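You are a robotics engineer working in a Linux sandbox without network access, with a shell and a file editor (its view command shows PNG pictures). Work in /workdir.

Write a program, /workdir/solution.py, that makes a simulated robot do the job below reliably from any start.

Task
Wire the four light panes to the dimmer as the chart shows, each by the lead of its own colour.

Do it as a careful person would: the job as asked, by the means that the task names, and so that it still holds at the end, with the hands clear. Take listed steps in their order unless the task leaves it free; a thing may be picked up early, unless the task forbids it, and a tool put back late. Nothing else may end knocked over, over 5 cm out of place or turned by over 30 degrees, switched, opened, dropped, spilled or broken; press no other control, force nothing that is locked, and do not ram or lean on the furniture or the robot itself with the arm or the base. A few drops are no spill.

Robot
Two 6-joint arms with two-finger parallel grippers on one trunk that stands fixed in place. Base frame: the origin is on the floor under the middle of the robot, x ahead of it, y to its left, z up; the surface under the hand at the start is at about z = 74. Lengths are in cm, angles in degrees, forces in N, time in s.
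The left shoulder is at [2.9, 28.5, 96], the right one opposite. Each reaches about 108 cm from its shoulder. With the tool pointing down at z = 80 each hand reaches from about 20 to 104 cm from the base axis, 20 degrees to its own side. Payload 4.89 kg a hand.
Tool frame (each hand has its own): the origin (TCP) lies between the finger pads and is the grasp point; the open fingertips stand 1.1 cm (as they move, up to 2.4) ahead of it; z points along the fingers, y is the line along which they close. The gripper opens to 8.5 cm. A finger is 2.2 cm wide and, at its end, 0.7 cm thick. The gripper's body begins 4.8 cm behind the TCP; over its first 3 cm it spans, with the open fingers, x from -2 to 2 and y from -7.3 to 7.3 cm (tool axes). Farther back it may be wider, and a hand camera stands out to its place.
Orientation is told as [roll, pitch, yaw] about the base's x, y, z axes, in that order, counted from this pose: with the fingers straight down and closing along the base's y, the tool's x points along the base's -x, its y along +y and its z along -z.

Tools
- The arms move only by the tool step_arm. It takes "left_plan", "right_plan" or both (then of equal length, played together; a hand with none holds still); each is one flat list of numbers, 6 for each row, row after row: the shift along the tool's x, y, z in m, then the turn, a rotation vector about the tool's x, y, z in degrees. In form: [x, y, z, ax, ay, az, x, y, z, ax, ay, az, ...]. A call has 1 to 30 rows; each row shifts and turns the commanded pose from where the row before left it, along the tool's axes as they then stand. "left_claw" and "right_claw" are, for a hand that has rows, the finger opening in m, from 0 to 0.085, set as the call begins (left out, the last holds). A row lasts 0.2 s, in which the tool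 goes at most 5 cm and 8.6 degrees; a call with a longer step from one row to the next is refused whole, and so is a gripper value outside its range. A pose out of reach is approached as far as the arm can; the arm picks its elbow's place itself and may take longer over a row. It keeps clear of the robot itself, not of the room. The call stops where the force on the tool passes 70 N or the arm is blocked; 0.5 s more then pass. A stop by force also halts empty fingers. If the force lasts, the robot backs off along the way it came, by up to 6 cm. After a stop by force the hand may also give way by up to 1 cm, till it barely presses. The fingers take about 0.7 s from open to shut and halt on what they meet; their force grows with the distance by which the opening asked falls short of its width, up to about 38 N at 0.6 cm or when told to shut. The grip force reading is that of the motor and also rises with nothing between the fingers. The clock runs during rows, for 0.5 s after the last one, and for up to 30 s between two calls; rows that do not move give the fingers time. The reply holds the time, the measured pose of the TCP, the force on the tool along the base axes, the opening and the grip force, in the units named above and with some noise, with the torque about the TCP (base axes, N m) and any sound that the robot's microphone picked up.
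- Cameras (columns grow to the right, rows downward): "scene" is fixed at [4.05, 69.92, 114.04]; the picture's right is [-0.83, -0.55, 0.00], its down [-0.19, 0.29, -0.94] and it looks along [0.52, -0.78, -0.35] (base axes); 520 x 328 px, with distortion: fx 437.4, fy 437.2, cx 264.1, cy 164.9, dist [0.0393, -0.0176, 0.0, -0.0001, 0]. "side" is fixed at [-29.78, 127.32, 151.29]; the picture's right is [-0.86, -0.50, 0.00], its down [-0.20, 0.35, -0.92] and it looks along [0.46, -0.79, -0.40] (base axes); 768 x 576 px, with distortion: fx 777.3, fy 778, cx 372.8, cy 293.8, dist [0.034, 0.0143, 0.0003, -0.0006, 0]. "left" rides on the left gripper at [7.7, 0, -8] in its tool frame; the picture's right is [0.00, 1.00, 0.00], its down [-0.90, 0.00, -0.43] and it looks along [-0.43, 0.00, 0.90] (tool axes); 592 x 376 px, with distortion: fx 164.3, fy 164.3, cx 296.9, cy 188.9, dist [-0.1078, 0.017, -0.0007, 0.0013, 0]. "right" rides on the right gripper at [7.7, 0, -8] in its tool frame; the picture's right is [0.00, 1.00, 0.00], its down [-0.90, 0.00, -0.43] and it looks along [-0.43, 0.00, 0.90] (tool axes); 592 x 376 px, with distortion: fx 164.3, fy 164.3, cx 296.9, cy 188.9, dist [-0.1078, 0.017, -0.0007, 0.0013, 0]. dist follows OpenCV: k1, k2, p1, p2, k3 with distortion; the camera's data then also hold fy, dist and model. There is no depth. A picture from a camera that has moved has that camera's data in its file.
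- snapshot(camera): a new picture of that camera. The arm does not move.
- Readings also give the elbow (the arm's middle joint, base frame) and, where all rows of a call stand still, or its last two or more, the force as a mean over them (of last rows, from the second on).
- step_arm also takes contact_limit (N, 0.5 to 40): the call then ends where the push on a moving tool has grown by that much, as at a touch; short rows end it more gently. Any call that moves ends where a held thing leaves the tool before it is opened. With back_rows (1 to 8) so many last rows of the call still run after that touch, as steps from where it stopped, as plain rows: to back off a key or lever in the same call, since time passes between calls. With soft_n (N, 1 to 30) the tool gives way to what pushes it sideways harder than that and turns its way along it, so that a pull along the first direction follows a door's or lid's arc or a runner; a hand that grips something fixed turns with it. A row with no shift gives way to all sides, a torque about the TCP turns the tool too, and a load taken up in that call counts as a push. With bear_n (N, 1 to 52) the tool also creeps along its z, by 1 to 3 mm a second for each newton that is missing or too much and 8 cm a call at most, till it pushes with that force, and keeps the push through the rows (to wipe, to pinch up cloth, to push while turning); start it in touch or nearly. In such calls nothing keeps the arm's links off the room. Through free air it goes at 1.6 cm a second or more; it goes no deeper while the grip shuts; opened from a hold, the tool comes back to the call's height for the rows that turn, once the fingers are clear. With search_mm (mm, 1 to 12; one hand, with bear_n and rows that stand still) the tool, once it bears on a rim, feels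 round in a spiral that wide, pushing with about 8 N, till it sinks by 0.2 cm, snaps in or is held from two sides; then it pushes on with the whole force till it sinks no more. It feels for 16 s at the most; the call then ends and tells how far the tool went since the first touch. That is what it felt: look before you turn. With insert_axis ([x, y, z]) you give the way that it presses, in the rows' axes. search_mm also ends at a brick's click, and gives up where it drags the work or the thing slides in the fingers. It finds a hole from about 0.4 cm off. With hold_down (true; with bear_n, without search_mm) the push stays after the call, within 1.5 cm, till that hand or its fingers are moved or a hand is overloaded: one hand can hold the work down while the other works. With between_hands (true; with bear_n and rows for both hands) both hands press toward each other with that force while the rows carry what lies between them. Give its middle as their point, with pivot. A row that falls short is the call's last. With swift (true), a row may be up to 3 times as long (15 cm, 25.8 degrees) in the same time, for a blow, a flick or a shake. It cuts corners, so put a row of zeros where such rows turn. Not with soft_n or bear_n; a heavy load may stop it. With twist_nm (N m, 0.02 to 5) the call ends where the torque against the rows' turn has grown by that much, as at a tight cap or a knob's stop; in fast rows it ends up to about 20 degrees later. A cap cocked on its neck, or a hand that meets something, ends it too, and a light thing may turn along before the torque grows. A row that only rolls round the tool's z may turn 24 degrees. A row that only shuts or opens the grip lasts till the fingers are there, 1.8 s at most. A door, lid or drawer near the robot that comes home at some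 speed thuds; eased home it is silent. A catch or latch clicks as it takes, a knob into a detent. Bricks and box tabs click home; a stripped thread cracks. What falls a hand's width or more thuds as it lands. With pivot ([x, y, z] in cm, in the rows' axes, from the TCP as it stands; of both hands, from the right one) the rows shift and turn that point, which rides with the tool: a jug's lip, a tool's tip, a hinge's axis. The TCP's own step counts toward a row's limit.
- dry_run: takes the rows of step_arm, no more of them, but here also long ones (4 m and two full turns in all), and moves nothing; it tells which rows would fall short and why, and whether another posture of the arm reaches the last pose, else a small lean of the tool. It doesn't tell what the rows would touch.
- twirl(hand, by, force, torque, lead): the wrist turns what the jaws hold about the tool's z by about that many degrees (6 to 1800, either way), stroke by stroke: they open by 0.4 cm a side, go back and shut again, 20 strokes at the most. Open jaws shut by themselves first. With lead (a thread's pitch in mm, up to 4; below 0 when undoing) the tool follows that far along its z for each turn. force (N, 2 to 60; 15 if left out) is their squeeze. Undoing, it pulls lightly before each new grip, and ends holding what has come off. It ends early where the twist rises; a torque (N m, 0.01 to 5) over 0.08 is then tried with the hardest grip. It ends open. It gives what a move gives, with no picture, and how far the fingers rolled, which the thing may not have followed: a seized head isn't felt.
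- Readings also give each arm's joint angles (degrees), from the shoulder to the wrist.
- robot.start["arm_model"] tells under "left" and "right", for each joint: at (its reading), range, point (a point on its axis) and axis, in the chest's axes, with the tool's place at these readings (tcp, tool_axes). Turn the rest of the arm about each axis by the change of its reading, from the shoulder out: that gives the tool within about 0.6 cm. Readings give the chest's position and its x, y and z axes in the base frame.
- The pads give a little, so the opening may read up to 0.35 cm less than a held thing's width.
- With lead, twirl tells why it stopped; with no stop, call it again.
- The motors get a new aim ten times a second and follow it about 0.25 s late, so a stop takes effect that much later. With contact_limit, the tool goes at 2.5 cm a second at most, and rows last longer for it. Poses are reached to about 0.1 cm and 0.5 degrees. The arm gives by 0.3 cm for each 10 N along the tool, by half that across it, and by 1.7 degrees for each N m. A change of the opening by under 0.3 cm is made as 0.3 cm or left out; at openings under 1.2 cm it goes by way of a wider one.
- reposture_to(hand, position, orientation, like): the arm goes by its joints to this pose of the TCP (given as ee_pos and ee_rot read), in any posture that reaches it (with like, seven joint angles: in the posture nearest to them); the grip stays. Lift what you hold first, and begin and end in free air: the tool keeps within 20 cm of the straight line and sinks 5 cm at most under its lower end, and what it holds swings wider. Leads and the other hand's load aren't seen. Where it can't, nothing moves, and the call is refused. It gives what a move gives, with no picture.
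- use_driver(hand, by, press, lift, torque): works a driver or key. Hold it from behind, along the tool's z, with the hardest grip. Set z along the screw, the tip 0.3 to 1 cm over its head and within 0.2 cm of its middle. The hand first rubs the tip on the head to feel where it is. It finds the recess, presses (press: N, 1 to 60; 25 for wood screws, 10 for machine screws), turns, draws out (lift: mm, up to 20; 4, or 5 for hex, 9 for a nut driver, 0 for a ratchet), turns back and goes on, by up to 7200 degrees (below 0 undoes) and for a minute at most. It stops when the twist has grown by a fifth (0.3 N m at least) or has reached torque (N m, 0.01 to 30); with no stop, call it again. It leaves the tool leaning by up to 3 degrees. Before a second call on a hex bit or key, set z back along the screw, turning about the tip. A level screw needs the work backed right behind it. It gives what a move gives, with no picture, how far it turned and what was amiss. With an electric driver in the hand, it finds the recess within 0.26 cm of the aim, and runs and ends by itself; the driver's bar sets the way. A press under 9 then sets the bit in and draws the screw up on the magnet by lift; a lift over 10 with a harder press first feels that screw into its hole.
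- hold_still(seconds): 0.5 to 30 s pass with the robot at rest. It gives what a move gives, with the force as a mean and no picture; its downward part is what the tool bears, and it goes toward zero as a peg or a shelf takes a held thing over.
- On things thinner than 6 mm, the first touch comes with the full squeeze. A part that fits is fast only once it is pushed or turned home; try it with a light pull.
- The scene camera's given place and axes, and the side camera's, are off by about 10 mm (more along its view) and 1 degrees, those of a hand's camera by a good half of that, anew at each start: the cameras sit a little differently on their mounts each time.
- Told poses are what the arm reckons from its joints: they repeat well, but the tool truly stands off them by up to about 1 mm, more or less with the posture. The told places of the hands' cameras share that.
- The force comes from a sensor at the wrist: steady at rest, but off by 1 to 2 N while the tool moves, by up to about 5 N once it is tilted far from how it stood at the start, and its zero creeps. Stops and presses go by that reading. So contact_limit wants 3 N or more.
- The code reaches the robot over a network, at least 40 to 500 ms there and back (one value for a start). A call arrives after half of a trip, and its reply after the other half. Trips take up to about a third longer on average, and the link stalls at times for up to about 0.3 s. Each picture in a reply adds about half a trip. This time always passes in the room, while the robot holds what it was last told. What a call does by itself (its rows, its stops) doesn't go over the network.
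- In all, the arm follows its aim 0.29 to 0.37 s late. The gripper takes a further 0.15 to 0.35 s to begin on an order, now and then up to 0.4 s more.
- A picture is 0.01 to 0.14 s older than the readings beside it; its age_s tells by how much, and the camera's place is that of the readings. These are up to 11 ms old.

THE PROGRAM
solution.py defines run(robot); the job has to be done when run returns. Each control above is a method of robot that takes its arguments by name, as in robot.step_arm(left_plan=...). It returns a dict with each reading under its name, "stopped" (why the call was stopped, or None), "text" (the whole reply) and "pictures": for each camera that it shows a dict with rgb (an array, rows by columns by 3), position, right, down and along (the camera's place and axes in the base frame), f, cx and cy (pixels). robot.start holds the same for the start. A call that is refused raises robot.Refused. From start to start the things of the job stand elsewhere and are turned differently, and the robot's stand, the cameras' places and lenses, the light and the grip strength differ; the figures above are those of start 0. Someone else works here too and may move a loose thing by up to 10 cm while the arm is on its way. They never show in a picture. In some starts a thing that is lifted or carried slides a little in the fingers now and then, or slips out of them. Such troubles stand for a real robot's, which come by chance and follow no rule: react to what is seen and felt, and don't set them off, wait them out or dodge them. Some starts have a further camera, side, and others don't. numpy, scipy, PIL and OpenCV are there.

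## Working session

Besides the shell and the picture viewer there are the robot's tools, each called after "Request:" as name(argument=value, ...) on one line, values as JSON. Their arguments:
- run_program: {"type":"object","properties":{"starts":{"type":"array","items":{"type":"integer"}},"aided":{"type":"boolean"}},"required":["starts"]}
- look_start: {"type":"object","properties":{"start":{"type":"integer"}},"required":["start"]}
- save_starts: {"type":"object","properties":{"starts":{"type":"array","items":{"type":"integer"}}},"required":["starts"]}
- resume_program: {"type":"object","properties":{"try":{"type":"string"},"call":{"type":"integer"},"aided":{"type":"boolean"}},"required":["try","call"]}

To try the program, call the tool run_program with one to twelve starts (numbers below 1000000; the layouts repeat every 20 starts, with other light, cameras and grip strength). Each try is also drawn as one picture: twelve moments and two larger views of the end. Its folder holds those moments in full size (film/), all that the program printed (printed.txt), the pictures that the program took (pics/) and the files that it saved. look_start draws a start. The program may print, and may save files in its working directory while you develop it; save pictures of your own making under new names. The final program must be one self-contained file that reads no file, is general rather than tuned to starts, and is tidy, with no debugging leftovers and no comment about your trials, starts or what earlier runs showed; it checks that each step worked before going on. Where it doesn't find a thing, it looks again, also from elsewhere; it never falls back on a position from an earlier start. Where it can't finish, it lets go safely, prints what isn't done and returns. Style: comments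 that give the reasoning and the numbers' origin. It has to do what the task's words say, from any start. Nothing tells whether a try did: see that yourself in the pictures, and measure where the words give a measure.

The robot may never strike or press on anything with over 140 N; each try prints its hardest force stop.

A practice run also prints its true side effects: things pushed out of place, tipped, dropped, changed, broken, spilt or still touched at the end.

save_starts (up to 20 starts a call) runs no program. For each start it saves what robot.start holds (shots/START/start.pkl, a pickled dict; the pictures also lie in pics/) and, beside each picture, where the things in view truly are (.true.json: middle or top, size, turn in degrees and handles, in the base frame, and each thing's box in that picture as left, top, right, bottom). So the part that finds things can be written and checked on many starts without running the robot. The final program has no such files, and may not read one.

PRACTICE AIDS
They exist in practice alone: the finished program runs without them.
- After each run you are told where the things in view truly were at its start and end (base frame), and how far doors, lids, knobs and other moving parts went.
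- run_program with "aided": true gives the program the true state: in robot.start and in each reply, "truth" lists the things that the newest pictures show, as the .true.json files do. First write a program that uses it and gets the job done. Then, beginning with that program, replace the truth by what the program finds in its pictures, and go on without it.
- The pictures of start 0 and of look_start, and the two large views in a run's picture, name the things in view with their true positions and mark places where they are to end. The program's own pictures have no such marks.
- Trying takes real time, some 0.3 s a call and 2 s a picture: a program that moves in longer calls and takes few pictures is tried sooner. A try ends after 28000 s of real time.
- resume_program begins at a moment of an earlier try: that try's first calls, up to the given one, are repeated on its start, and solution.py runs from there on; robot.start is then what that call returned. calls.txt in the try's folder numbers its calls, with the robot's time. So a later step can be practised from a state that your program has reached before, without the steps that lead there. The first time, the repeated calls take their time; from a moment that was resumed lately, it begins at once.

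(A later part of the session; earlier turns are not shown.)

View /tmp/a.png

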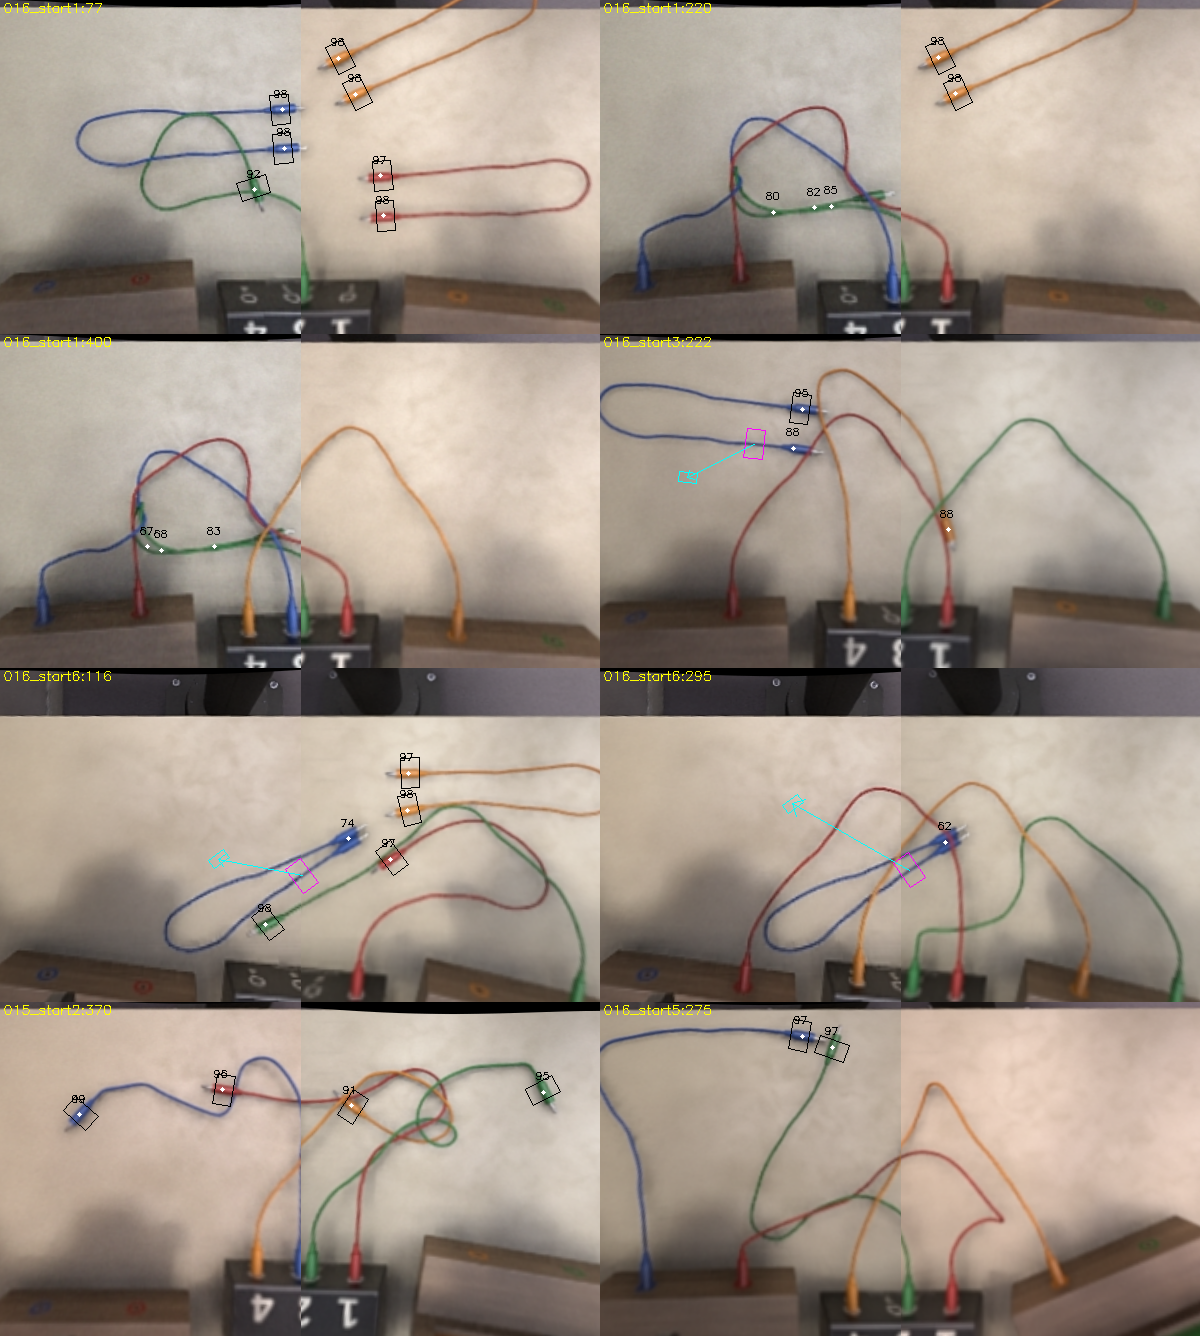

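```bash
cd /workdir && ls && wc -l src/*.py && cat src/a_head.py src/b_view.py
```

```text
__pycache__
dev
pics
runs
shots
solution.py
src
src_v1
src_v2
start0
survey
   46 src/a_head.py
   84 src/b_view.py
  167 src/c_rings.py
  212 src/d_plugs.py
  127 src/e_arm.py
  115 src/f_rig.py
  147 src/g_plan.py
  456 src/h_job.py
 1354 total
"""Wire four light panes to a dimmer with two arms.

The hand cameras find the socket rings and are calibrated on them; the chart
gives the order of the colours. Each plug is then picked off the table and
pushed into its socket by one hand while the other hand holds the box down.
Lengths are in cm, angles in degrees and forces in N, all in the base frame
unless said otherwise.
"""
import collections
import functools
import itertools

import cv2
import numpy as np
from scipy.optimize import least_squares
from scipy.spatial.transform import Rotation

HANDS = ("left", "right")
UP = np.array([0.0, 0.0, 1.0])

# The things of the job, measured on their pictures and by touch.
TABLE_Z = 74.0
SOCKET_HEIGHT = 4.27            # every socket's middle above the table
BOX_HEIGHT, BOX_DEPTH = 6.6, 9.0    # the dimmer, and the foot of a screen
UPRIGHT_HEIGHT, UPRIGHT_FROM = 19.8, 6.4    # a screen's frame: top, and its front behind the foot's
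DIMMER_WIDTH, SCREEN_WIDTH = 19.6, 21.6
DIMMER_PITCH, SCREEN_PITCH = 4.6, 10.2      # from one socket to the next
PLUG_RADIUS, BODY_LENGTH, PIN_LENGTH, RELIEF_LENGTH = 0.55, 2.6, 1.4, 1.0

# Hue (degrees in the chroma plane, the table counting as white) and usual chroma of the four colours.
COLOURS = {"red": (28.0, 0.30), "amber": (60.0, 0.28), "green": (167.0, 0.20), "blue": (-105.0, 0.30)}


def unit(degrees):
    """The level unit vector with this heading."""
    return np.array([np.cos(np.radians(degrees)), np.sin(np.radians(degrees)), 0.0])


def wrap(degrees):
    return (degrees + 180.0) % 360.0 - 180.0


def attitude(roll, pitch, yaw):
    """The tool's axes (columns) for an orientation as the robot tells it."""
    return Rotation.from_euler("xyz", [roll, pitch, yaw], degrees=True).as_matrix() @ np.diag([-1.0, 1.0, -1.0])


# ---------------------------------------------------------------- pictures

class Camera:
    """What is learnt about a hand camera: the error of its told mount (shift and turn in its own
    axes), and the colour in which it sees the bare table."""

    def __init__(self):
        self.mount = np.zeros(6)
        self.white = None


class View:
    """One picture of a hand camera."""

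    FREE_ROWS = 200     # the gripper fills the picture from about here down

    def __init__(self, picture, camera):
        self.picture, self.camera = picture, camera
        self.axes = np.array([picture["right"], picture["down"], picture["along"]], float)
        self.told_place = np.array(picture["position"], float)
        self.rgb = np.asarray(picture["rgb"], np.float32)
        self._features = {}
        if camera.white is None:
            camera.white = self.table_colour()

    @property
    def place(self):
        return self.told_place + self.camera.mount[:3] @ self.axes

    def project(self, points):
        """Pixels (column, row) of points; those behind or far beside the lens get -1000."""
        mount = self.camera.mount
        turn = Rotation.from_rotvec(mount[3:], degrees=True).as_matrix()
        q = ((points - self.told_place) @ self.axes.T - mount[:3]) @ turn
        depth = np.maximum(q[..., 2], 0.5)
        x, y = q[..., 0] / depth, q[..., 1] / depth
        k1, k2, p1, p2, k3 = self.picture["dist"]
        r2 = x * x + y * y
        gain = 1 + r2 * (k1 + r2 * (k2 + r2 * k3))
        column = self.picture["f"] * (x * gain + 2 * p1 * x * y + p2 * (r2 + 2 * x * x)) + self.picture["cx"]
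        row = self.picture["fy"] * (y * gain + p1 * (r2 + 2 * y * y) + 2 * p2 * x * y) + self.picture["cy"]
        return np.where(((q[..., 2] > 0.5) & (r2 < 7))[..., None], np.stack([column, row], -1), -1000.0)

    def shows(self, pixels, rows=FREE_ROWS):
        return ((pixels[..., 0] > 1) & (pixels[..., 0] < self.rgb.shape[1] - 2)
                & (pixels[..., 1] > 1) & (pixels[..., 1] < rows))

    @staticmethod
    def sample(image, pixels):
        """The image's values at a two-dimensional array of pixels."""
        return cv2.remap(image, pixels.astype(np.float32), None, cv2.INTER_LINEAR)

    def table_colour(self):
        """Dividing by this cancels the camera's brightness and cast. A camera's first picture is mostly
        bare table, so the median of the lighter half leaves out leads, boxes and shadows."""
        x, y = np.meshgrid(np.arange(26.0, 56.0, 0.7), np.arange(-36.0, 36.0, 0.7))
        pixels = self.project(np.stack([x, y, np.full_like(x, TABLE_Z)], -1))
        seen = self.sample(self.rgb, pixels)[self.shows(pixels)]
        light = seen.sum(1)
        return np.median(seen[light >= np.median(light)], axis=0)

    def chroma(self):
        """Each pixel's chroma as a complex number whose angle is the hue; shade leaves it unchanged."""
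        if "chroma" not in self._features:
            r, g, b = np.moveaxis(self.rgb / self.camera.white, -1, 0)
            total = r + g + b + 0.1     # the 0.1 keeps the grain of black areas from counting as colour
            self._features["chroma"] = ((r - g) + 1.155j * ((r + g) / 2 - b)) / total
        return self._features["chroma"]

    def feature(self, kind):
        """How much each pixel is of this kind ("white" or a colour): about 0 for no, 1 for yes."""
        if kind not in self._features:
            if kind == "white":
                image = (self.rgb / self.camera.white).mean(-1)
            else:
                hue, usual = COLOURS[kind]
                chroma = self.chroma() * np.exp(-1j * np.radians(hue))
                # Red and amber are only 32 degrees apart, so their share falls to nothing 22 degrees off.
                strict = 2.5 if kind in ("red", "amber") else 1.0
                image = np.clip((chroma.real - strict * np.maximum(np.abs(chroma.imag) - 0.015, 0)) / usual, 0, 1.2)
            self._features[kind] = image.astype(np.float32)
        return self._features[kind]
```

```bash
cd /workdir && cat src/d_plugs.py
```

```text
# ---------------------------------------------------------------- plugs and the chart

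# How well things fit a plug's outline: a plug in plain view by over 0.87; one that is partly covered,
# or a brass nut, by under 0.75; two cords side by side by up to 0.85 from afar, but under 0.8 from near.
CLEAR_PLUG, SURE_PLUG = 0.8, 0.9


class Plug:
    """A loose plug: the middle of its body, and the heading of its pin."""

    def __init__(self, colour, middle, heading, score):
        self.colour, self.middle, self.heading, self.score = colour, middle, heading, score


def plug_outline(view, middle, heading, step):
    """A plug's coloured parts as this camera sees them, laid into the level plane through its axis."""
    along, aside = np.meshgrid(np.arange(-3.0, 2.61, step), np.arange(-1.3, 1.31, step), indexing="ij")
    sight = view.place - middle
    slant_along, slant_aside = sight @ unit(heading) / sight[2], sight @ unit(heading + 90) / sight[2]
    outline = np.zeros(along.shape, np.float32)
    rear = -BODY_LENGTH / 2
    for start, end, radius in ((rear, -rear, PLUG_RADIUS), (rear - RELIEF_LENGTH, rear, 0.3), (-9.0, rear, 0.15)):
        # The sight line is within `radius` of the axis between the heights mid - half and mid + half.
        k = 1 + slant_aside ** 2
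        mid, half = -aside * slant_aside / k, np.sqrt(np.maximum(radius ** 2 * k - aside ** 2, 0)) / k
        at, spread = along + mid * slant_along, half * abs(slant_along)
        outline[(half > 0) & (at + spread > start) & (at - spread < end)] = 1
    pixel = np.linalg.norm(sight) / view.picture["f"]
    return cv2.GaussianBlur(outline, (0, 0), 0.8 * pixel / step)


def fit_plug(view, colour, middle, headings, reach, step=0.1):
    """The plug that best explains the picture within `reach` of `middle`, with one of these headings."""
    best = Plug(colour, middle, 0.0, 0.0)
    n = int(round(reach / step))
    for heading in headings:
        outline = plug_outline(view, middle, heading, step)
        along, aside = np.meshgrid(-3.0 + step * np.arange(-n, outline.shape[0] + n),
                                   -1.3 + step * np.arange(-n, outline.shape[1] + n), indexing="ij")
        pixels = view.project(middle + along[..., None] * unit(heading) + aside[..., None] * unit(heading + 90))
        patch = view.sample(view.feature(colour), pixels)
        # The shape has to agree, and there must be about a plug's worth of colour; a cord has a third of it.
        amount = cv2.matchTemplate(patch, outline, cv2.TM_CCORR) / (outline ** 2).sum()
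        fit = cv2.matchTemplate(patch, outline, cv2.TM_CCOEFF_NORMED) * np.minimum(amount / 0.45, 1)
        i, j = np.unravel_index(np.argmax(fit), fit.shape)
        if fit[i, j] > best.score:
            place = middle + step * ((i - n) * unit(heading) + (j - n) * unit(heading + 90))
            best = Plug(colour, place, wrap(heading), float(fit[i, j]))
    return best


def hidden_by_boxes(view, points, boxes):
    """Which of these points near the table lie in or behind a box or a seated plug, as the camera sees it."""
    hidden = np.zeros(points.shape[:-1], bool)
    sight = view.place - points
    sight = sight / sight[..., 2:]
    for box in boxes:
        blocks = [(-0.1, BOX_DEPTH + 25, 0.0, box.width / 2, height) for height in (0.0, 2.0, 4.0, 6.0)]
        blocks += [(-BODY_LENGTH - RELIEF_LENGTH, 0.0, box.offsets[index], 0.8, SOCKET_HEIGHT - PLUG_RADIUS)
                   for index in box.plugged]
        for front, back, left, half_width, height in blocks:
            local = points + height * sight - box.at(0.0, left)
            behind, aside = local @ unit(box.yaw), local @ unit(box.yaw + 90)
            hidden |= (behind > front) & (behind < back) & (np.abs(aside) < half_width)
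    return hidden


def find_plugs(view, colour, boxes):
    """All that may be a loose plug of this colour, as far from the camera as a plug is some pixels wide."""
    step = 0.15
    x, y = np.meshgrid(*(np.arange(c - 36, c + 36, step) for c in view.place[:2]), indexing="ij")
    points = np.stack([x, y, np.full_like(x, TABLE_Z + PLUG_RADIUS)], -1)
    pixels = view.project(points)
    usable = view.shows(pixels, View.FREE_ROWS + 15) & ~hidden_by_boxes(view, points, boxes)
    # Blurring by a plug's radius leaves a plug much stronger than a cord.
    thick = cv2.GaussianBlur(view.sample(view.feature(colour), pixels) * usable, (0, 0), PLUG_RADIUS / step)
    peaks = np.argwhere((thick == cv2.dilate(thick, np.ones((11, 11)))) & (thick > max(0.2, 0.55 * thick.max())))
    plugs = []
    for i, j in sorted(peaks, key=lambda peak: -thick[tuple(peak)])[:8]:
        plug = fit_plug(view, colour, points[i, j], np.arange(0, 360, 12), 0.9)
        plug = fit_plug(view, colour, plug.middle, plug.heading + np.arange(-9, 10, 1.5), 0.25, 0.05)
        if plug.score > 0.4:
            plugs.append(plug)
    return distinct(plugs)


def distinct(plugs):
    """The plugs by falling score, without the weaker of two at one place."""
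    kept = []
    for plug in sorted(plugs, key=lambda p: -p.score):
        if all(np.linalg.norm(plug.middle - other.middle) > 1.3 for other in kept):
            kept.append(plug)
    return kept


def loose_plugs(views, colour, boxes):
    """The plugs of this colour that lie on the table, the clearest first. A cord that hangs near a camera
    may look as thick as a plug, but another camera then sees nothing at that place on the table."""
    plugs = []
    for view in views:
        for plug in find_plugs(view, colour, boxes):
            fits = [fit_plug(other, colour, plug.middle, [plug.heading], 0.5) for other in views
                    if other.shows(other.project(plug.middle)) and not hidden_by_boxes(other, plug.middle, boxes)]
            if fits:
                middle, score = np.mean([fit.middle for fit in fits], axis=0), np.mean([fit.score for fit in fits])
                plugs.append(Plug(colour, middle, plug.heading, score))
    return distinct(plugs)


def plug_in_socket(views, box, index, colour):
    """Whether all these pictures show a plug of this colour in the socket, be it home or part way in."""
    # From 1.5 to 2.5 cm in front of the socket there is the plug's body in either case.
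    points = np.array([[box.at(-out, box.offsets[index] + aside) for out in (1.5, 2.0, 2.5)] for aside in (-0.3, 0, 0.3)])
    # A plug there gives over 0.47, the wood behind an empty socket under 0.35.
    return min(np.median(view.sample(view.feature(colour), view.project(points))) for view in views) > 0.42


def stands_out(views, box, index, colour):
    """Whether the plug in this socket is plainly not home, which it is not from 0.4 cm out."""
    fits = [fit_plug(view, colour, box.at(-BODY_LENGTH / 2 - 0.5, box.offsets[index]), [box.yaw], 1.0, 0.05) for view in views]
    outs = [(box.middle - fit.middle) @ unit(box.yaw) - BODY_LENGTH / 2 for fit in fits if fit.score > 0.75]
    return bool(outs) and min(outs) > 0.4


class Cords:
    """The cords within `reach` of `centre`, but for the end of `plug`, as maps: those on the table, by their
    colour, and those above it. A point in space holds a cord only if all the pictures show that colour there."""

    STEP = 0.15

    def __init__(self, views, boxes, centre, reach, plug=None):
        self.corner = centre[:2] - reach
        span = np.arange(0, 2 * reach, self.STEP)
        heights = np.arange(0.15, SOCKET_HEIGHT + 0.3, 0.3)     # no cord hangs higher than the sockets
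        z, x, y = np.meshgrid(TABLE_Z + heights, self.corner[0] + span, self.corner[1] + span, indexing="ij")
        points = np.stack([x, y, z], -1).reshape(-1, len(span), 3)
        filled = {colour: np.ones(points.shape[:2], bool) for colour in COLOURS}
        witnesses = np.zeros(points.shape[:2], int)
        for view in views:
            pixels, sight = view.project(points), view.place - points
            # A picture tells nothing where a box is in the line of sight: the wood passes for red or amber.
            behind = points - sight * (points[..., 2:] - TABLE_Z) / sight[..., 2:]
            tells = view.shows(pixels) & ~hidden_by_boxes(view, behind, boxes)
            witnesses += tells
            if plug:
                across = np.cross(sight, unit(plug.heading))
                own = np.abs(((points - plug.middle) * across).sum(-1)) < (PLUG_RADIUS + 0.4) * np.linalg.norm(across, axis=-1)
            for colour in COLOURS:
                # Widening the cords by a pixel allows for the cameras' errors.
                seen = view.sample(cv2.dilate(view.feature(colour), np.ones((2, 2))), pixels + 0.5) > 0.22
                if plug and abs(wrap(COLOURS[colour][0] - COLOURS[plug.colour][0])) < 45:   # a plug's rim may take a near hue
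                    seen &= ~own
                filled[colour] &= seen | ~tells
        filled = {colour: cells.reshape(z.shape) for colour, cells in filled.items()}
        witnesses = witnesses.reshape(z.shape)
        self.places = np.stack([x[0], y[0]], -1)
        self.low = {colour: (cells & (witnesses > 0))[0] for colour, cells in filled.items()}
        # One picture alone cannot tell heights; and seen from two, a cord on the table blurs up to about 1 cm.
        self.high = (np.any(list(filled.values()), axis=0) & (witnesses > 1))[heights > 1.0].any(0)

    def under(self, place, yaw, half_length, half_width, but=None):
        """About how many cm of cord lie on the table in this rectangle, but for one colour, and how many hang over it."""
        along, aside = np.meshgrid(np.arange(-half_length, half_length, 0.1), np.arange(-half_width, half_width, 0.1))
        points = place[:2] + along[..., None] * unit(yaw)[:2] + aside[..., None] * unit(yaw + 90)[:2]
        i, j = np.clip(np.round((points - self.corner) / self.STEP).astype(int), 0, len(self.high) - 1).T
        low = np.any([cells[i, j] for colour, cells in self.low.items() if colour != but], axis=0)
        return [cells.sum() * 0.1 ** 2 / 0.6 for cells in (low, self.high[i, j])]       # a cord maps 0.6 cm wide

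    def stretches(self, plug):
        """Places where the cord that leaves this plug lies on the table, each as (middle, heading towards
        the plug, length of cord to the plug, scatter in cm about a straight line)."""
        own = self.low[plug.colour]
        # A front spreads from the plug along the cord, over the gaps that crossing cords leave in its map.
        reached = np.linalg.norm(self.places - plug.middle[:2], axis=-1) < 2.4
        way, length = cv2.dilate(own.astype(np.uint8), np.ones((7, 7))) > 0, np.where(reached, 0.0, np.inf)
        for far in np.arange(2.4, 14.0, self.STEP):
            front = (cv2.dilate(reached.astype(np.uint8), np.ones((3, 3))) > 0) & way & ~reached
            length[front], reached = far, reached | front
        places, lengths = self.places[own], length[own]
        for place, far in zip(places[::12], lengths[::12]):
            near = np.linalg.norm(places - place, axis=1) < 1.8
            if 3.4 < far < 12 and near.sum() > 40:
                middle = places[near].mean(0)
                spreads, directions = np.linalg.eigh(np.cov(places[near].T))
                dx, dy = directions[:, 1] * np.sign((places[near][np.argmin(lengths[near])] - middle) @ directions[:, 1])
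                yield np.array([*middle, TABLE_Z]), np.degrees(np.arctan2(dy, dx)), far, np.sqrt(spreads[0])


def read_chart(view, dimmer):
    """The colours for the dimmer's sockets 1 to 4, or None. The chart's rows name these sockets in
    turn, and each has a patch of its colour: four patches in an evenly spaced column."""
    step = 0.15
    up, left = np.meshgrid(np.arange(38.0, -4.0, -step), np.arange(36.0, -36.0, -step), indexing="ij")
    # The chart stands some 24 cm behind the dimmer's front; the limits below allow for a third more or less.
    pixels = view.project(dimmer.middle + np.stack([np.full_like(up, 24.0), left, up], -1))
    patches = []
    for colour in COLOURS:
        mask = ((view.sample(view.feature(colour), pixels) > 0.45) & view.shows(pixels)).astype(np.uint8)
        _, _, stats, centres = cv2.connectedComponentsWithStats(cv2.morphologyEx(mask, cv2.MORPH_OPEN, np.ones((9, 9))))
        patches.append([(colour, step * centre) for size, centre in zip(step * stats[1:, 2:4], centres[1:])
                        if size.max() < 5.0])
    best = (0.7, None)
    for column in itertools.product(*(found[:8] for found in patches)):
        column = sorted(column, key=lambda patch: patch[1][1])
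        steps = np.diff([centre for _, centre in column], axis=0)
        drift, pitch = steps.mean(0)
        unevenness = np.abs(steps - steps.mean(0)).max()
        if 2.5 < pitch < 7.0 and abs(drift) < pitch / 2 and unevenness < best[0]:
            best = (unevenness, [colour for colour, _ in column])
    return best[1]
```

```bash
cd /workdir && cat src/g_plan.py src/e_arm.py
```

```text
# ---------------------------------------------------------------- choosing grasps and holds

GRASP_Z = TABLE_Z + FINGERTIP + 0.06    # the fingertips just clear the table
GRASP_BACK = 0.25       # the TCP behind the body's middle: the pads then end 0.45 cm short of its front
OPENING = 2.2           # 0.55 cm of play on each side of a plug, and little room for a cord to get between
CORD_GAPS = (0.1, 0.75)     # what the fingers read when shut on a cord of 0.3 cm, or on two
PLUG_DROP = GRASP_Z - TABLE_Z - PLUG_RADIUS     # a held plug's axis below the TCP
PIN_REACH = GRASP_BACK + BODY_LENGTH / 2 + PIN_LENGTH       # its pin's tip ahead of the TCP
HOLD_FORCE = 45.0       # a box slides at about 7 N and a plug latches at 16; this makes the box stand about 30


class Grasp:
    """A way to take a plug. With a `socket`, (box, index), it holds the plug squarely, fit for going in
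    there; without one it only serves to move the plug. `gaps` bound what the shut fingers should read."""

    def __init__(self, plug, hand, pose, opening=OPENING, gaps=(0.95, 1.2), socket=None):
        self.plug, self.hand, self.pose, self.opening, self.gaps, self.socket = plug, hand, pose, opening, gaps, socket
        self.tips = pose.place + FINGERTIP * pose.axes[:, 2]
        self.by_cord = gaps == CORD_GAPS

    def is_like(self, other):
        """Whether the other took hold of the same plug's body, or of the same piece of cord."""
        return (self.plug.colour, self.by_cord) == (other.plug.colour, other.by_cord) \
            and np.linalg.norm(self.tips - other.tips) < 2.0


def room_for_grasp(arms, hand, boxes, pose, opening):
    """The least room while the hand comes straight down to this pose, with the other one parked."""
    way = [arms[hand].balls(pose.at_height(z), opening) for z in (TRAVEL_Z + 1, TABLE_Z + 8, TABLE_Z + 5, pose.place[2])]
    if any(balls is None for balls in way):
        return -np.inf
    return min(room_to_boxes(np.vstack(way), boxes), room_between(way[0], arms[other_hand(hand)].parked_balls) - 1.0)


def square_grasp(arms, boxes, plug, socket):
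    """The grasp from straight above with the pin pointing away from the camera, or None."""
    hand = plugging_hand(*socket)
    place = plug.middle - GRASP_BACK * unit(plug.heading)
    # The wrist cannot reach a gap of 18 degrees, but the shutting pads turn a plug by half of that.
    for skew, turns in itertools.product((0, 5, -5, 10, -10), (0, 360, -360)):
        pose = Pose([*place[:2], GRASP_Z], [0, 0, wrap(plug.heading) + skew + turns])
        if room_for_grasp(arms, hand, boxes, pose, OPENING) > 0.3:
            return Grasp(plug, hand, pose, socket=socket)
    return None


def both_hands_grasps(plug, tips, pitch, yaw, opening, gaps):
    """All the ways for either hand to bring its fingertips to this place and attitude."""
    for hand, flip, turns in itertools.product(HANDS, (0, 180), (0, 360, -360)):
        pose = Pose(tips, [0, pitch, wrap(yaw + flip) + turns])
        yield Grasp(plug, hand, pose.shifted(-FINGERTIP * pose.axes[:, 2]), opening, gaps)


def body_grasps(cords, plug):
    """Ways to take a plug by its body just to move it: askew, leaning, or over the cords beside it. Each as (cost, grasp)."""
    for back, skew, lift, pitch in itertools.product((0.0, 1.0, -1.1), (0, 25, -25, 45, -45), (0.0, 0.3), (0, 20, -20)):
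        if not (pitch and lift) and not (back and abs(skew) > 30):
            opening = OPENING + 3.6 * np.sin(np.radians(skew)) ** 2
            tips = plug.middle - back * unit(plug.heading)
            tips[2] = GRASP_Z - FINGERTIP + lift + 1.1 * abs(np.sin(np.radians(pitch)))     # a leaning pad's corner is lower
            low, high = cords.under(tips, plug.heading + skew, 1.3, opening / 2 + 0.8)
            # Lifted by a cord's thickness the fingertips pass over the cords on the table, and still reach below the axis.
            cost = high + low * (0.2 if lift else 1.0) + lift + abs(skew) / 100 + abs(pitch) / 40 + 0.15 * abs(back)
            for grasp in both_hands_grasps(plug, tips, pitch, plug.heading + skew, opening, (0.9, 1.25 + abs(skew) / 25)):
                yield cost, grasp


def cord_grasps(cords, plug):
    """Ways to take a plug by a free stretch of its cord, which draws it out from under others. Each as (cost, grasp)."""
    for middle, heading, length, scatter in cords.stretches(plug):
        # Once it is drawn along, the plug lies in line with that stretch. A single straight cord scatters by 0.25 cm.
        trailing = Plug(plug.colour, middle + length * unit(heading) + PLUG_RADIUS * UP, heading, plug.score)
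        cost = 0.5 + length / 20 + 6 * max(0.0, scatter - 0.25) + sum(cords.under(middle, heading, 1.5, 2.1, but=plug.colour))
        for grasp in both_hands_grasps(trailing, middle + 0.06 * UP, 0, heading, OPENING, CORD_GAPS):
            yield cost, grasp


def cheapest_grasp(arms, boxes, choices, tried):
    """Of these (cost, grasp) the best for which there is room, or None. What has been tried before costs more."""
    choices = [(cost + abs(grasp.pose.angles[2]) / 1000 + 1.5 * sum(map(grasp.is_like, tried)), grasp) for cost, grasp in choices]
    best = (np.inf, None)
    for cost, grasp in sorted(choices, key=lambda choice: choice[0]):
        if cost < best[0]:
            room = room_for_grasp(arms, grasp.hand, boxes, grasp.pose, grasp.opening)
            if room > 0.2:
                best = min(best, (cost + max(0.0, 1.0 - room), grasp), key=lambda choice: choice[0])
    return best[1]


def plugging_hand(box, index):
    """The hand on the socket's side of the box, so that the arms do not cross when the other holds it."""
    return "left" if box.offsets[index] > 0 else "right"


def plugging_pose(box, index, depth, roll=0.0):
    """The TCP's pose with the held plug's pin this deep in the socket. The plug is round, so the hand may roll."""
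    tip = Pose(box.at(depth, box.offsets[index]), [roll, 0, box.yaw])
    return tip.shifted(tip.axes @ [PIN_REACH, 0.0, -PLUG_DROP])


def viewing_pose(target, angles, distance, sight=24.0, aside=0.0):
    """The pose from which the hand's camera sees the target at this distance, `sight` degrees off the
    tool's z. The camera sits at [7.7, 0, -8] in the tool's axes; the fingers hide all from 32 degrees on."""
    pose, sight = Pose(target, angles), np.radians(sight)
    return pose.shifted(pose.axes @ (distance * np.array([np.sin(sight), 0, -np.cos(sight)]) - [7.7, -aside, -8]))


def best_hold(arms, boxes, box, index, hand):
    """How the other hand is to hold the box down while `hand` plugs this socket: its pose, with the
    shut fingertips on the box's top, and the roll of the plugging hand. None if there is no room."""
    arm, holder = arms[hand], arms[other_hand(hand)]
    swept = {}
    for roll in arm.side * np.array([0.0, -12.0, 10.0]):
        balls = [arm.balls(plugging_pose(box, index, depth, roll).shifted(rise * UP), OPENING)
                 for depth, rise in ((PIN_LENGTH, 0), (PIN_LENGTH, 2.5), (PIN_LENGTH, 4.8), (-2.0, 2.5))]
        if all(b is not None and room_to_boxes(b, boxes) > 0.1 for b in balls):
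            swept[roll] = np.vstack(balls)
    corners = np.array(list(itertools.product((0, BOX_DEPTH), (-box.width / 2, box.width / 2))))
    choices = []
    for behind, lever in itertools.product((2.5, 4.5, 6.5) if box.is_dimmer else (2.5,), np.arange(4.0, 15.1, 1.2)):
        spot = np.array([behind, box.offsets[index] - arm.side * lever])
        # The box turns about the fingertips when the push's moment passes that of the friction at its
        # corners: 0.55 of their load, which is their share of the hold and of about 12 N of weight.
        load = 3 + HOLD_FORCE * np.prod(1 - np.abs(corners - spot) / [BOX_DEPTH, box.width], axis=1)
        stands = 0.55 * load @ np.linalg.norm(corners - spot, axis=1) / lever
        if abs(spot[1]) < box.width / 2 - 1.6:
            for lean, tip_back, turn, roll in itertools.product((0, 12, 24), range(-36, 37, 12), range(-90, 91, 30), swept):
                awkward = np.hypot(lean, tip_back) / 5 + abs(turn) / 30 + abs(roll) / 5
                choices.append((awkward - min(stands, 30), *spot, lean, tip_back, turn, roll))
    best = (0.2, None)
    for _, behind, left, lean, tip_back, turn, roll in sorted(choices):
        leaning = Rotation.from_euler("ZXY", [box.yaw, arm.side * lean, -tip_back], degrees=True)
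        pose = Pose(box.at(behind, left, BOX_HEIGHT - SOCKET_HEIGHT),
                    (leaning * Rotation.from_euler("z", turn, degrees=True)).as_euler("xyz", degrees=True))
        pose = pose.shifted(-FINGERTIP * pose.axes[:, 2])
        balls = holder.balls(pose, 0.0)
        # The pads themselves are meant to touch, so the room to the boxes is judged a little higher up.
        room = -np.inf if balls is None else room_to_boxes(balls + [0, 0, 1.8, 0], boxes)
        if room > best[0]:
            room = min(room, room_between(balls, swept[roll]) - 0.3)
        if room > best[0]:
            best = (room, (pose, roll))
            if room > 1.1:
                break
    return best[1]


# ---------------------------------------------------------------- the arms and the room they need

FINGERTIP = 2.41        # how far the nearly shut fingers reach past the TCP, found by touching the table
TRAVEL_Z = TABLE_Z + 11.0           # the fingertips pass 2 cm over the boxes' feet, and 4 over seated plugs
OVER_SCREENS_Z = TABLE_Z + 25.0     # and here 3 cm over the screens' frames


class Pose:
    """A place of the TCP with its orientation as [roll, pitch, yaw]. The yaw may pass 180, which
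    says which way round the wrist is wound."""

    def __init__(self, place, angles):
        self.place, self.angles = np.array(place, float), np.array(angles, float)
        self.axes = attitude(*self.angles)

    def shifted(self, shift):
        return Pose(self.place + shift, self.angles)

    def at_height(self, z):
        return Pose([*self.place[:2], z], self.angles)

    def is_near(self, other, distance):
        return np.linalg.norm(other.place - self.place) < distance and np.abs(other.angles - self.angles).max() < 6

    def row_to(self, other):
        """The row of step_arm that leads to the other pose."""
        turn = Rotation.from_matrix(self.axes.T @ other.axes).as_rotvec(degrees=True)
        return (self.axes.T @ (other.place - self.place) / 100).tolist() + turn.tolist()

    def towards(self, other, step=4.0):
        """Even steps to the other pose, within a row's limits of 5 cm and 8.6 degrees."""
        shift, turn = other.place - self.place, other.angles - self.angles
        count = max(1, int(np.ceil(max(np.linalg.norm(shift) / step, np.abs(turn).sum() / 8.0))))
        return [Pose(self.place + shift * k / count, self.angles + turn * k / count) for k in range(1, count + 1)]


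@functools.lru_cache(maxsize=None)
def hand_balls(opening):
    """Balls (x, y, z, radius; tool axes) that fill the hand, after its outline in the fixed cameras' pictures."""
    balls = []
    for x, side in itertools.product((-1, 1), (-1, 1)):
        for back in (0.45, 1.3, 2.2, 3.2):      # the pads
            balls.append((0.7 * x, side * (opening / 2 + 0.3 + 0.15 * back), FINGERTIP - back, 0.45))
        for back, span, follows in ((4.5, 3.2, 1), (5.4, 4.3, 1), (6.6, 5.1, 0.7), (7.6, 5.9, 0.5),
                                    (8.6, 6.6, 0.2), (10.2, 5.8, 0)):       # outer links, at an opening of 2
            balls.append((0.55 * x, side * (span - 0.9 + follows * (opening - 2) / 2), FINGERTIP - back, 0.9))
        for back, follows in ((4.7, 1.0), (6.0, 0.7), (7.3, 0.4), (8.8, 0.1)):      # the broad inner links
            balls.append((1.3 * x, side * (1.4 + follows * opening / 2), FINGERTIP - back, 0.75))
    balls += [(*(1.9 * unit(angle)[:2]), -9.4, 2.1) for angle in range(0, 360, 45)]      # the round body
    balls += [(0.0, 0.0, z, 4.0) for z in (-12.0, -14.5, -17.0, -19.5)]
    balls += [(x, y, -9.5, 2.3) for x in (6.0, 8.4) for y in (-1.0, 1.0)]       # the camera
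    balls += [(-4.3, y, z, 2.3) for y in (-1.2, 1.2) for z in (-9.3, -12.0)]      # the block opposite it
    return np.array(balls)


class Arm:
    """One arm's shape: a turning base, two long links in an upright plane, and an offset wrist."""

    def __init__(self, hand, start):
        model = start["arm_model"][hand]
        in_base = np.array(start["chest position"]) + np.array(model["point"] + [model["tcp"]]) @ start["chest axes"]
        self.base, shoulder, _, elbow, wrist_1, wrist_2, _, tcp = in_base
        self.side = 1.0 if hand == "left" else -1.0
        across, tool_z = np.array(model["axis"][1]), np.array(model["tool_axes"][2])

        def in_plane(link):
            return np.linalg.norm(link - (link @ across) * across)

        self.upper, self.fore = in_plane(elbow - shoulder), in_plane(wrist_1 - elbow)
        self.offset = abs((wrist_2 - self.base) @ across)
        self.tool = (tcp - wrist_2) @ tool_z
        self.wrist = np.linalg.norm(tcp - self.tool * tool_z - wrist_2)
        # Out to its own side and up, where the other arm can work under it.
        self.parked = Pose([36, 38 * self.side, TABLE_Z + 44], [0, 0, 0])
        self.parked_balls = self.balls(self.parked, 0.0)

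    def balls(self, pose, opening):
        """Balls that fill the hand, the wrist and the forearm at this pose; None if it is out of reach."""
        centre = pose.place - self.tool * pose.axes[:, 2]
        dx, dy, _ = centre - self.base
        if np.hypot(dx, dy) < self.offset + 6:
            return None
        heading = np.degrees(np.arctan2(dy, dx) + self.side * np.arcsin(self.offset / np.hypot(dx, dy)))
        ahead, across = unit(heading), unit(heading + 90)
        link = np.cross(pose.axes[:, 2], across)
        link /= np.linalg.norm(link)
        wrist_2 = centre - self.wrist * link
        wrist_1 = wrist_2 + self.side * self.offset * across
        out, up = (wrist_1 - self.base) @ ahead, wrist_1[2] - self.base[2]
        span = np.hypot(out, up)
        # The last joint stops at 175 degrees. The yaw tells which of its turns is meant.
        roll = np.degrees(np.arctan2(np.cross(link, pose.axes[:, 0]) @ pose.axes[:, 2], -link @ pose.axes[:, 0]))
        roll += 360 * np.round((pose.angles[2] - heading - roll) / 360)
        if not 16 < span < self.upper + self.fore - 1.0 or abs(roll) > 171:
            return None
        rise = np.arctan2(up, out) + np.arccos((self.upper ** 2 + span ** 2 - self.fore ** 2) / (2 * self.upper * span))
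        elbow = self.base + self.upper * (np.cos(rise) * ahead + np.sin(rise) * UP)
        hand = hand_balls(round(opening, 1)).copy()
        hand[:, :3] = pose.place + hand[:, :3] @ pose.axes.T
        housings = [centre, wrist_2, (wrist_1 + wrist_2) / 2, *np.linspace(wrist_1, elbow, 6)]
        return np.vstack([hand, np.column_stack([housings, np.full(len(housings), 5.5)])])


def room_to_boxes(balls, boxes):
    """The least distance from these balls to the boxes, their plugs, and the chart and wall beyond them."""
    room = np.inf
    for box in boxes:
        # Blocks as (from, to) in: behind the front, to the left, above the table.
        blocks = [((0, -box.width / 2, -9), (BOX_DEPTH, box.width / 2, BOX_HEIGHT))]
        if box.is_dimmer:
            blocks += [((13, -32, -9), (60, 32, 36)), ((-90, -99, -9), (60, -62, 99))]
        else:
            blocks += [((UPRIGHT_FROM, -box.width / 2, -9), (BOX_DEPTH, box.width / 2, UPRIGHT_HEIGHT))]
        blocks += [((-BODY_LENGTH - RELIEF_LENGTH, box.offsets[index] - PLUG_RADIUS, SOCKET_HEIGHT - PLUG_RADIUS),
                    (0, box.offsets[index] + PLUG_RADIUS, SOCKET_HEIGHT + PLUG_RADIUS)) for index in box.plugged]
        local = (balls[:, :3] - box.at(0, 0, -SOCKET_HEIGHT)) @ np.array([unit(box.yaw), unit(box.yaw + 90), UP]).T
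        for low, high in blocks:
            outside = np.linalg.norm(np.maximum(np.maximum(low - local, local - high), 0), axis=1)
            room = min(room, (outside - balls[:, 3]).min())
    return room


def room_between(balls, others):
    distances = np.linalg.norm(balls[:, None, :3] - others[None, :, :3], axis=-1)
    return (distances - balls[:, None, 3] - others[None, :, 3]).min()
```

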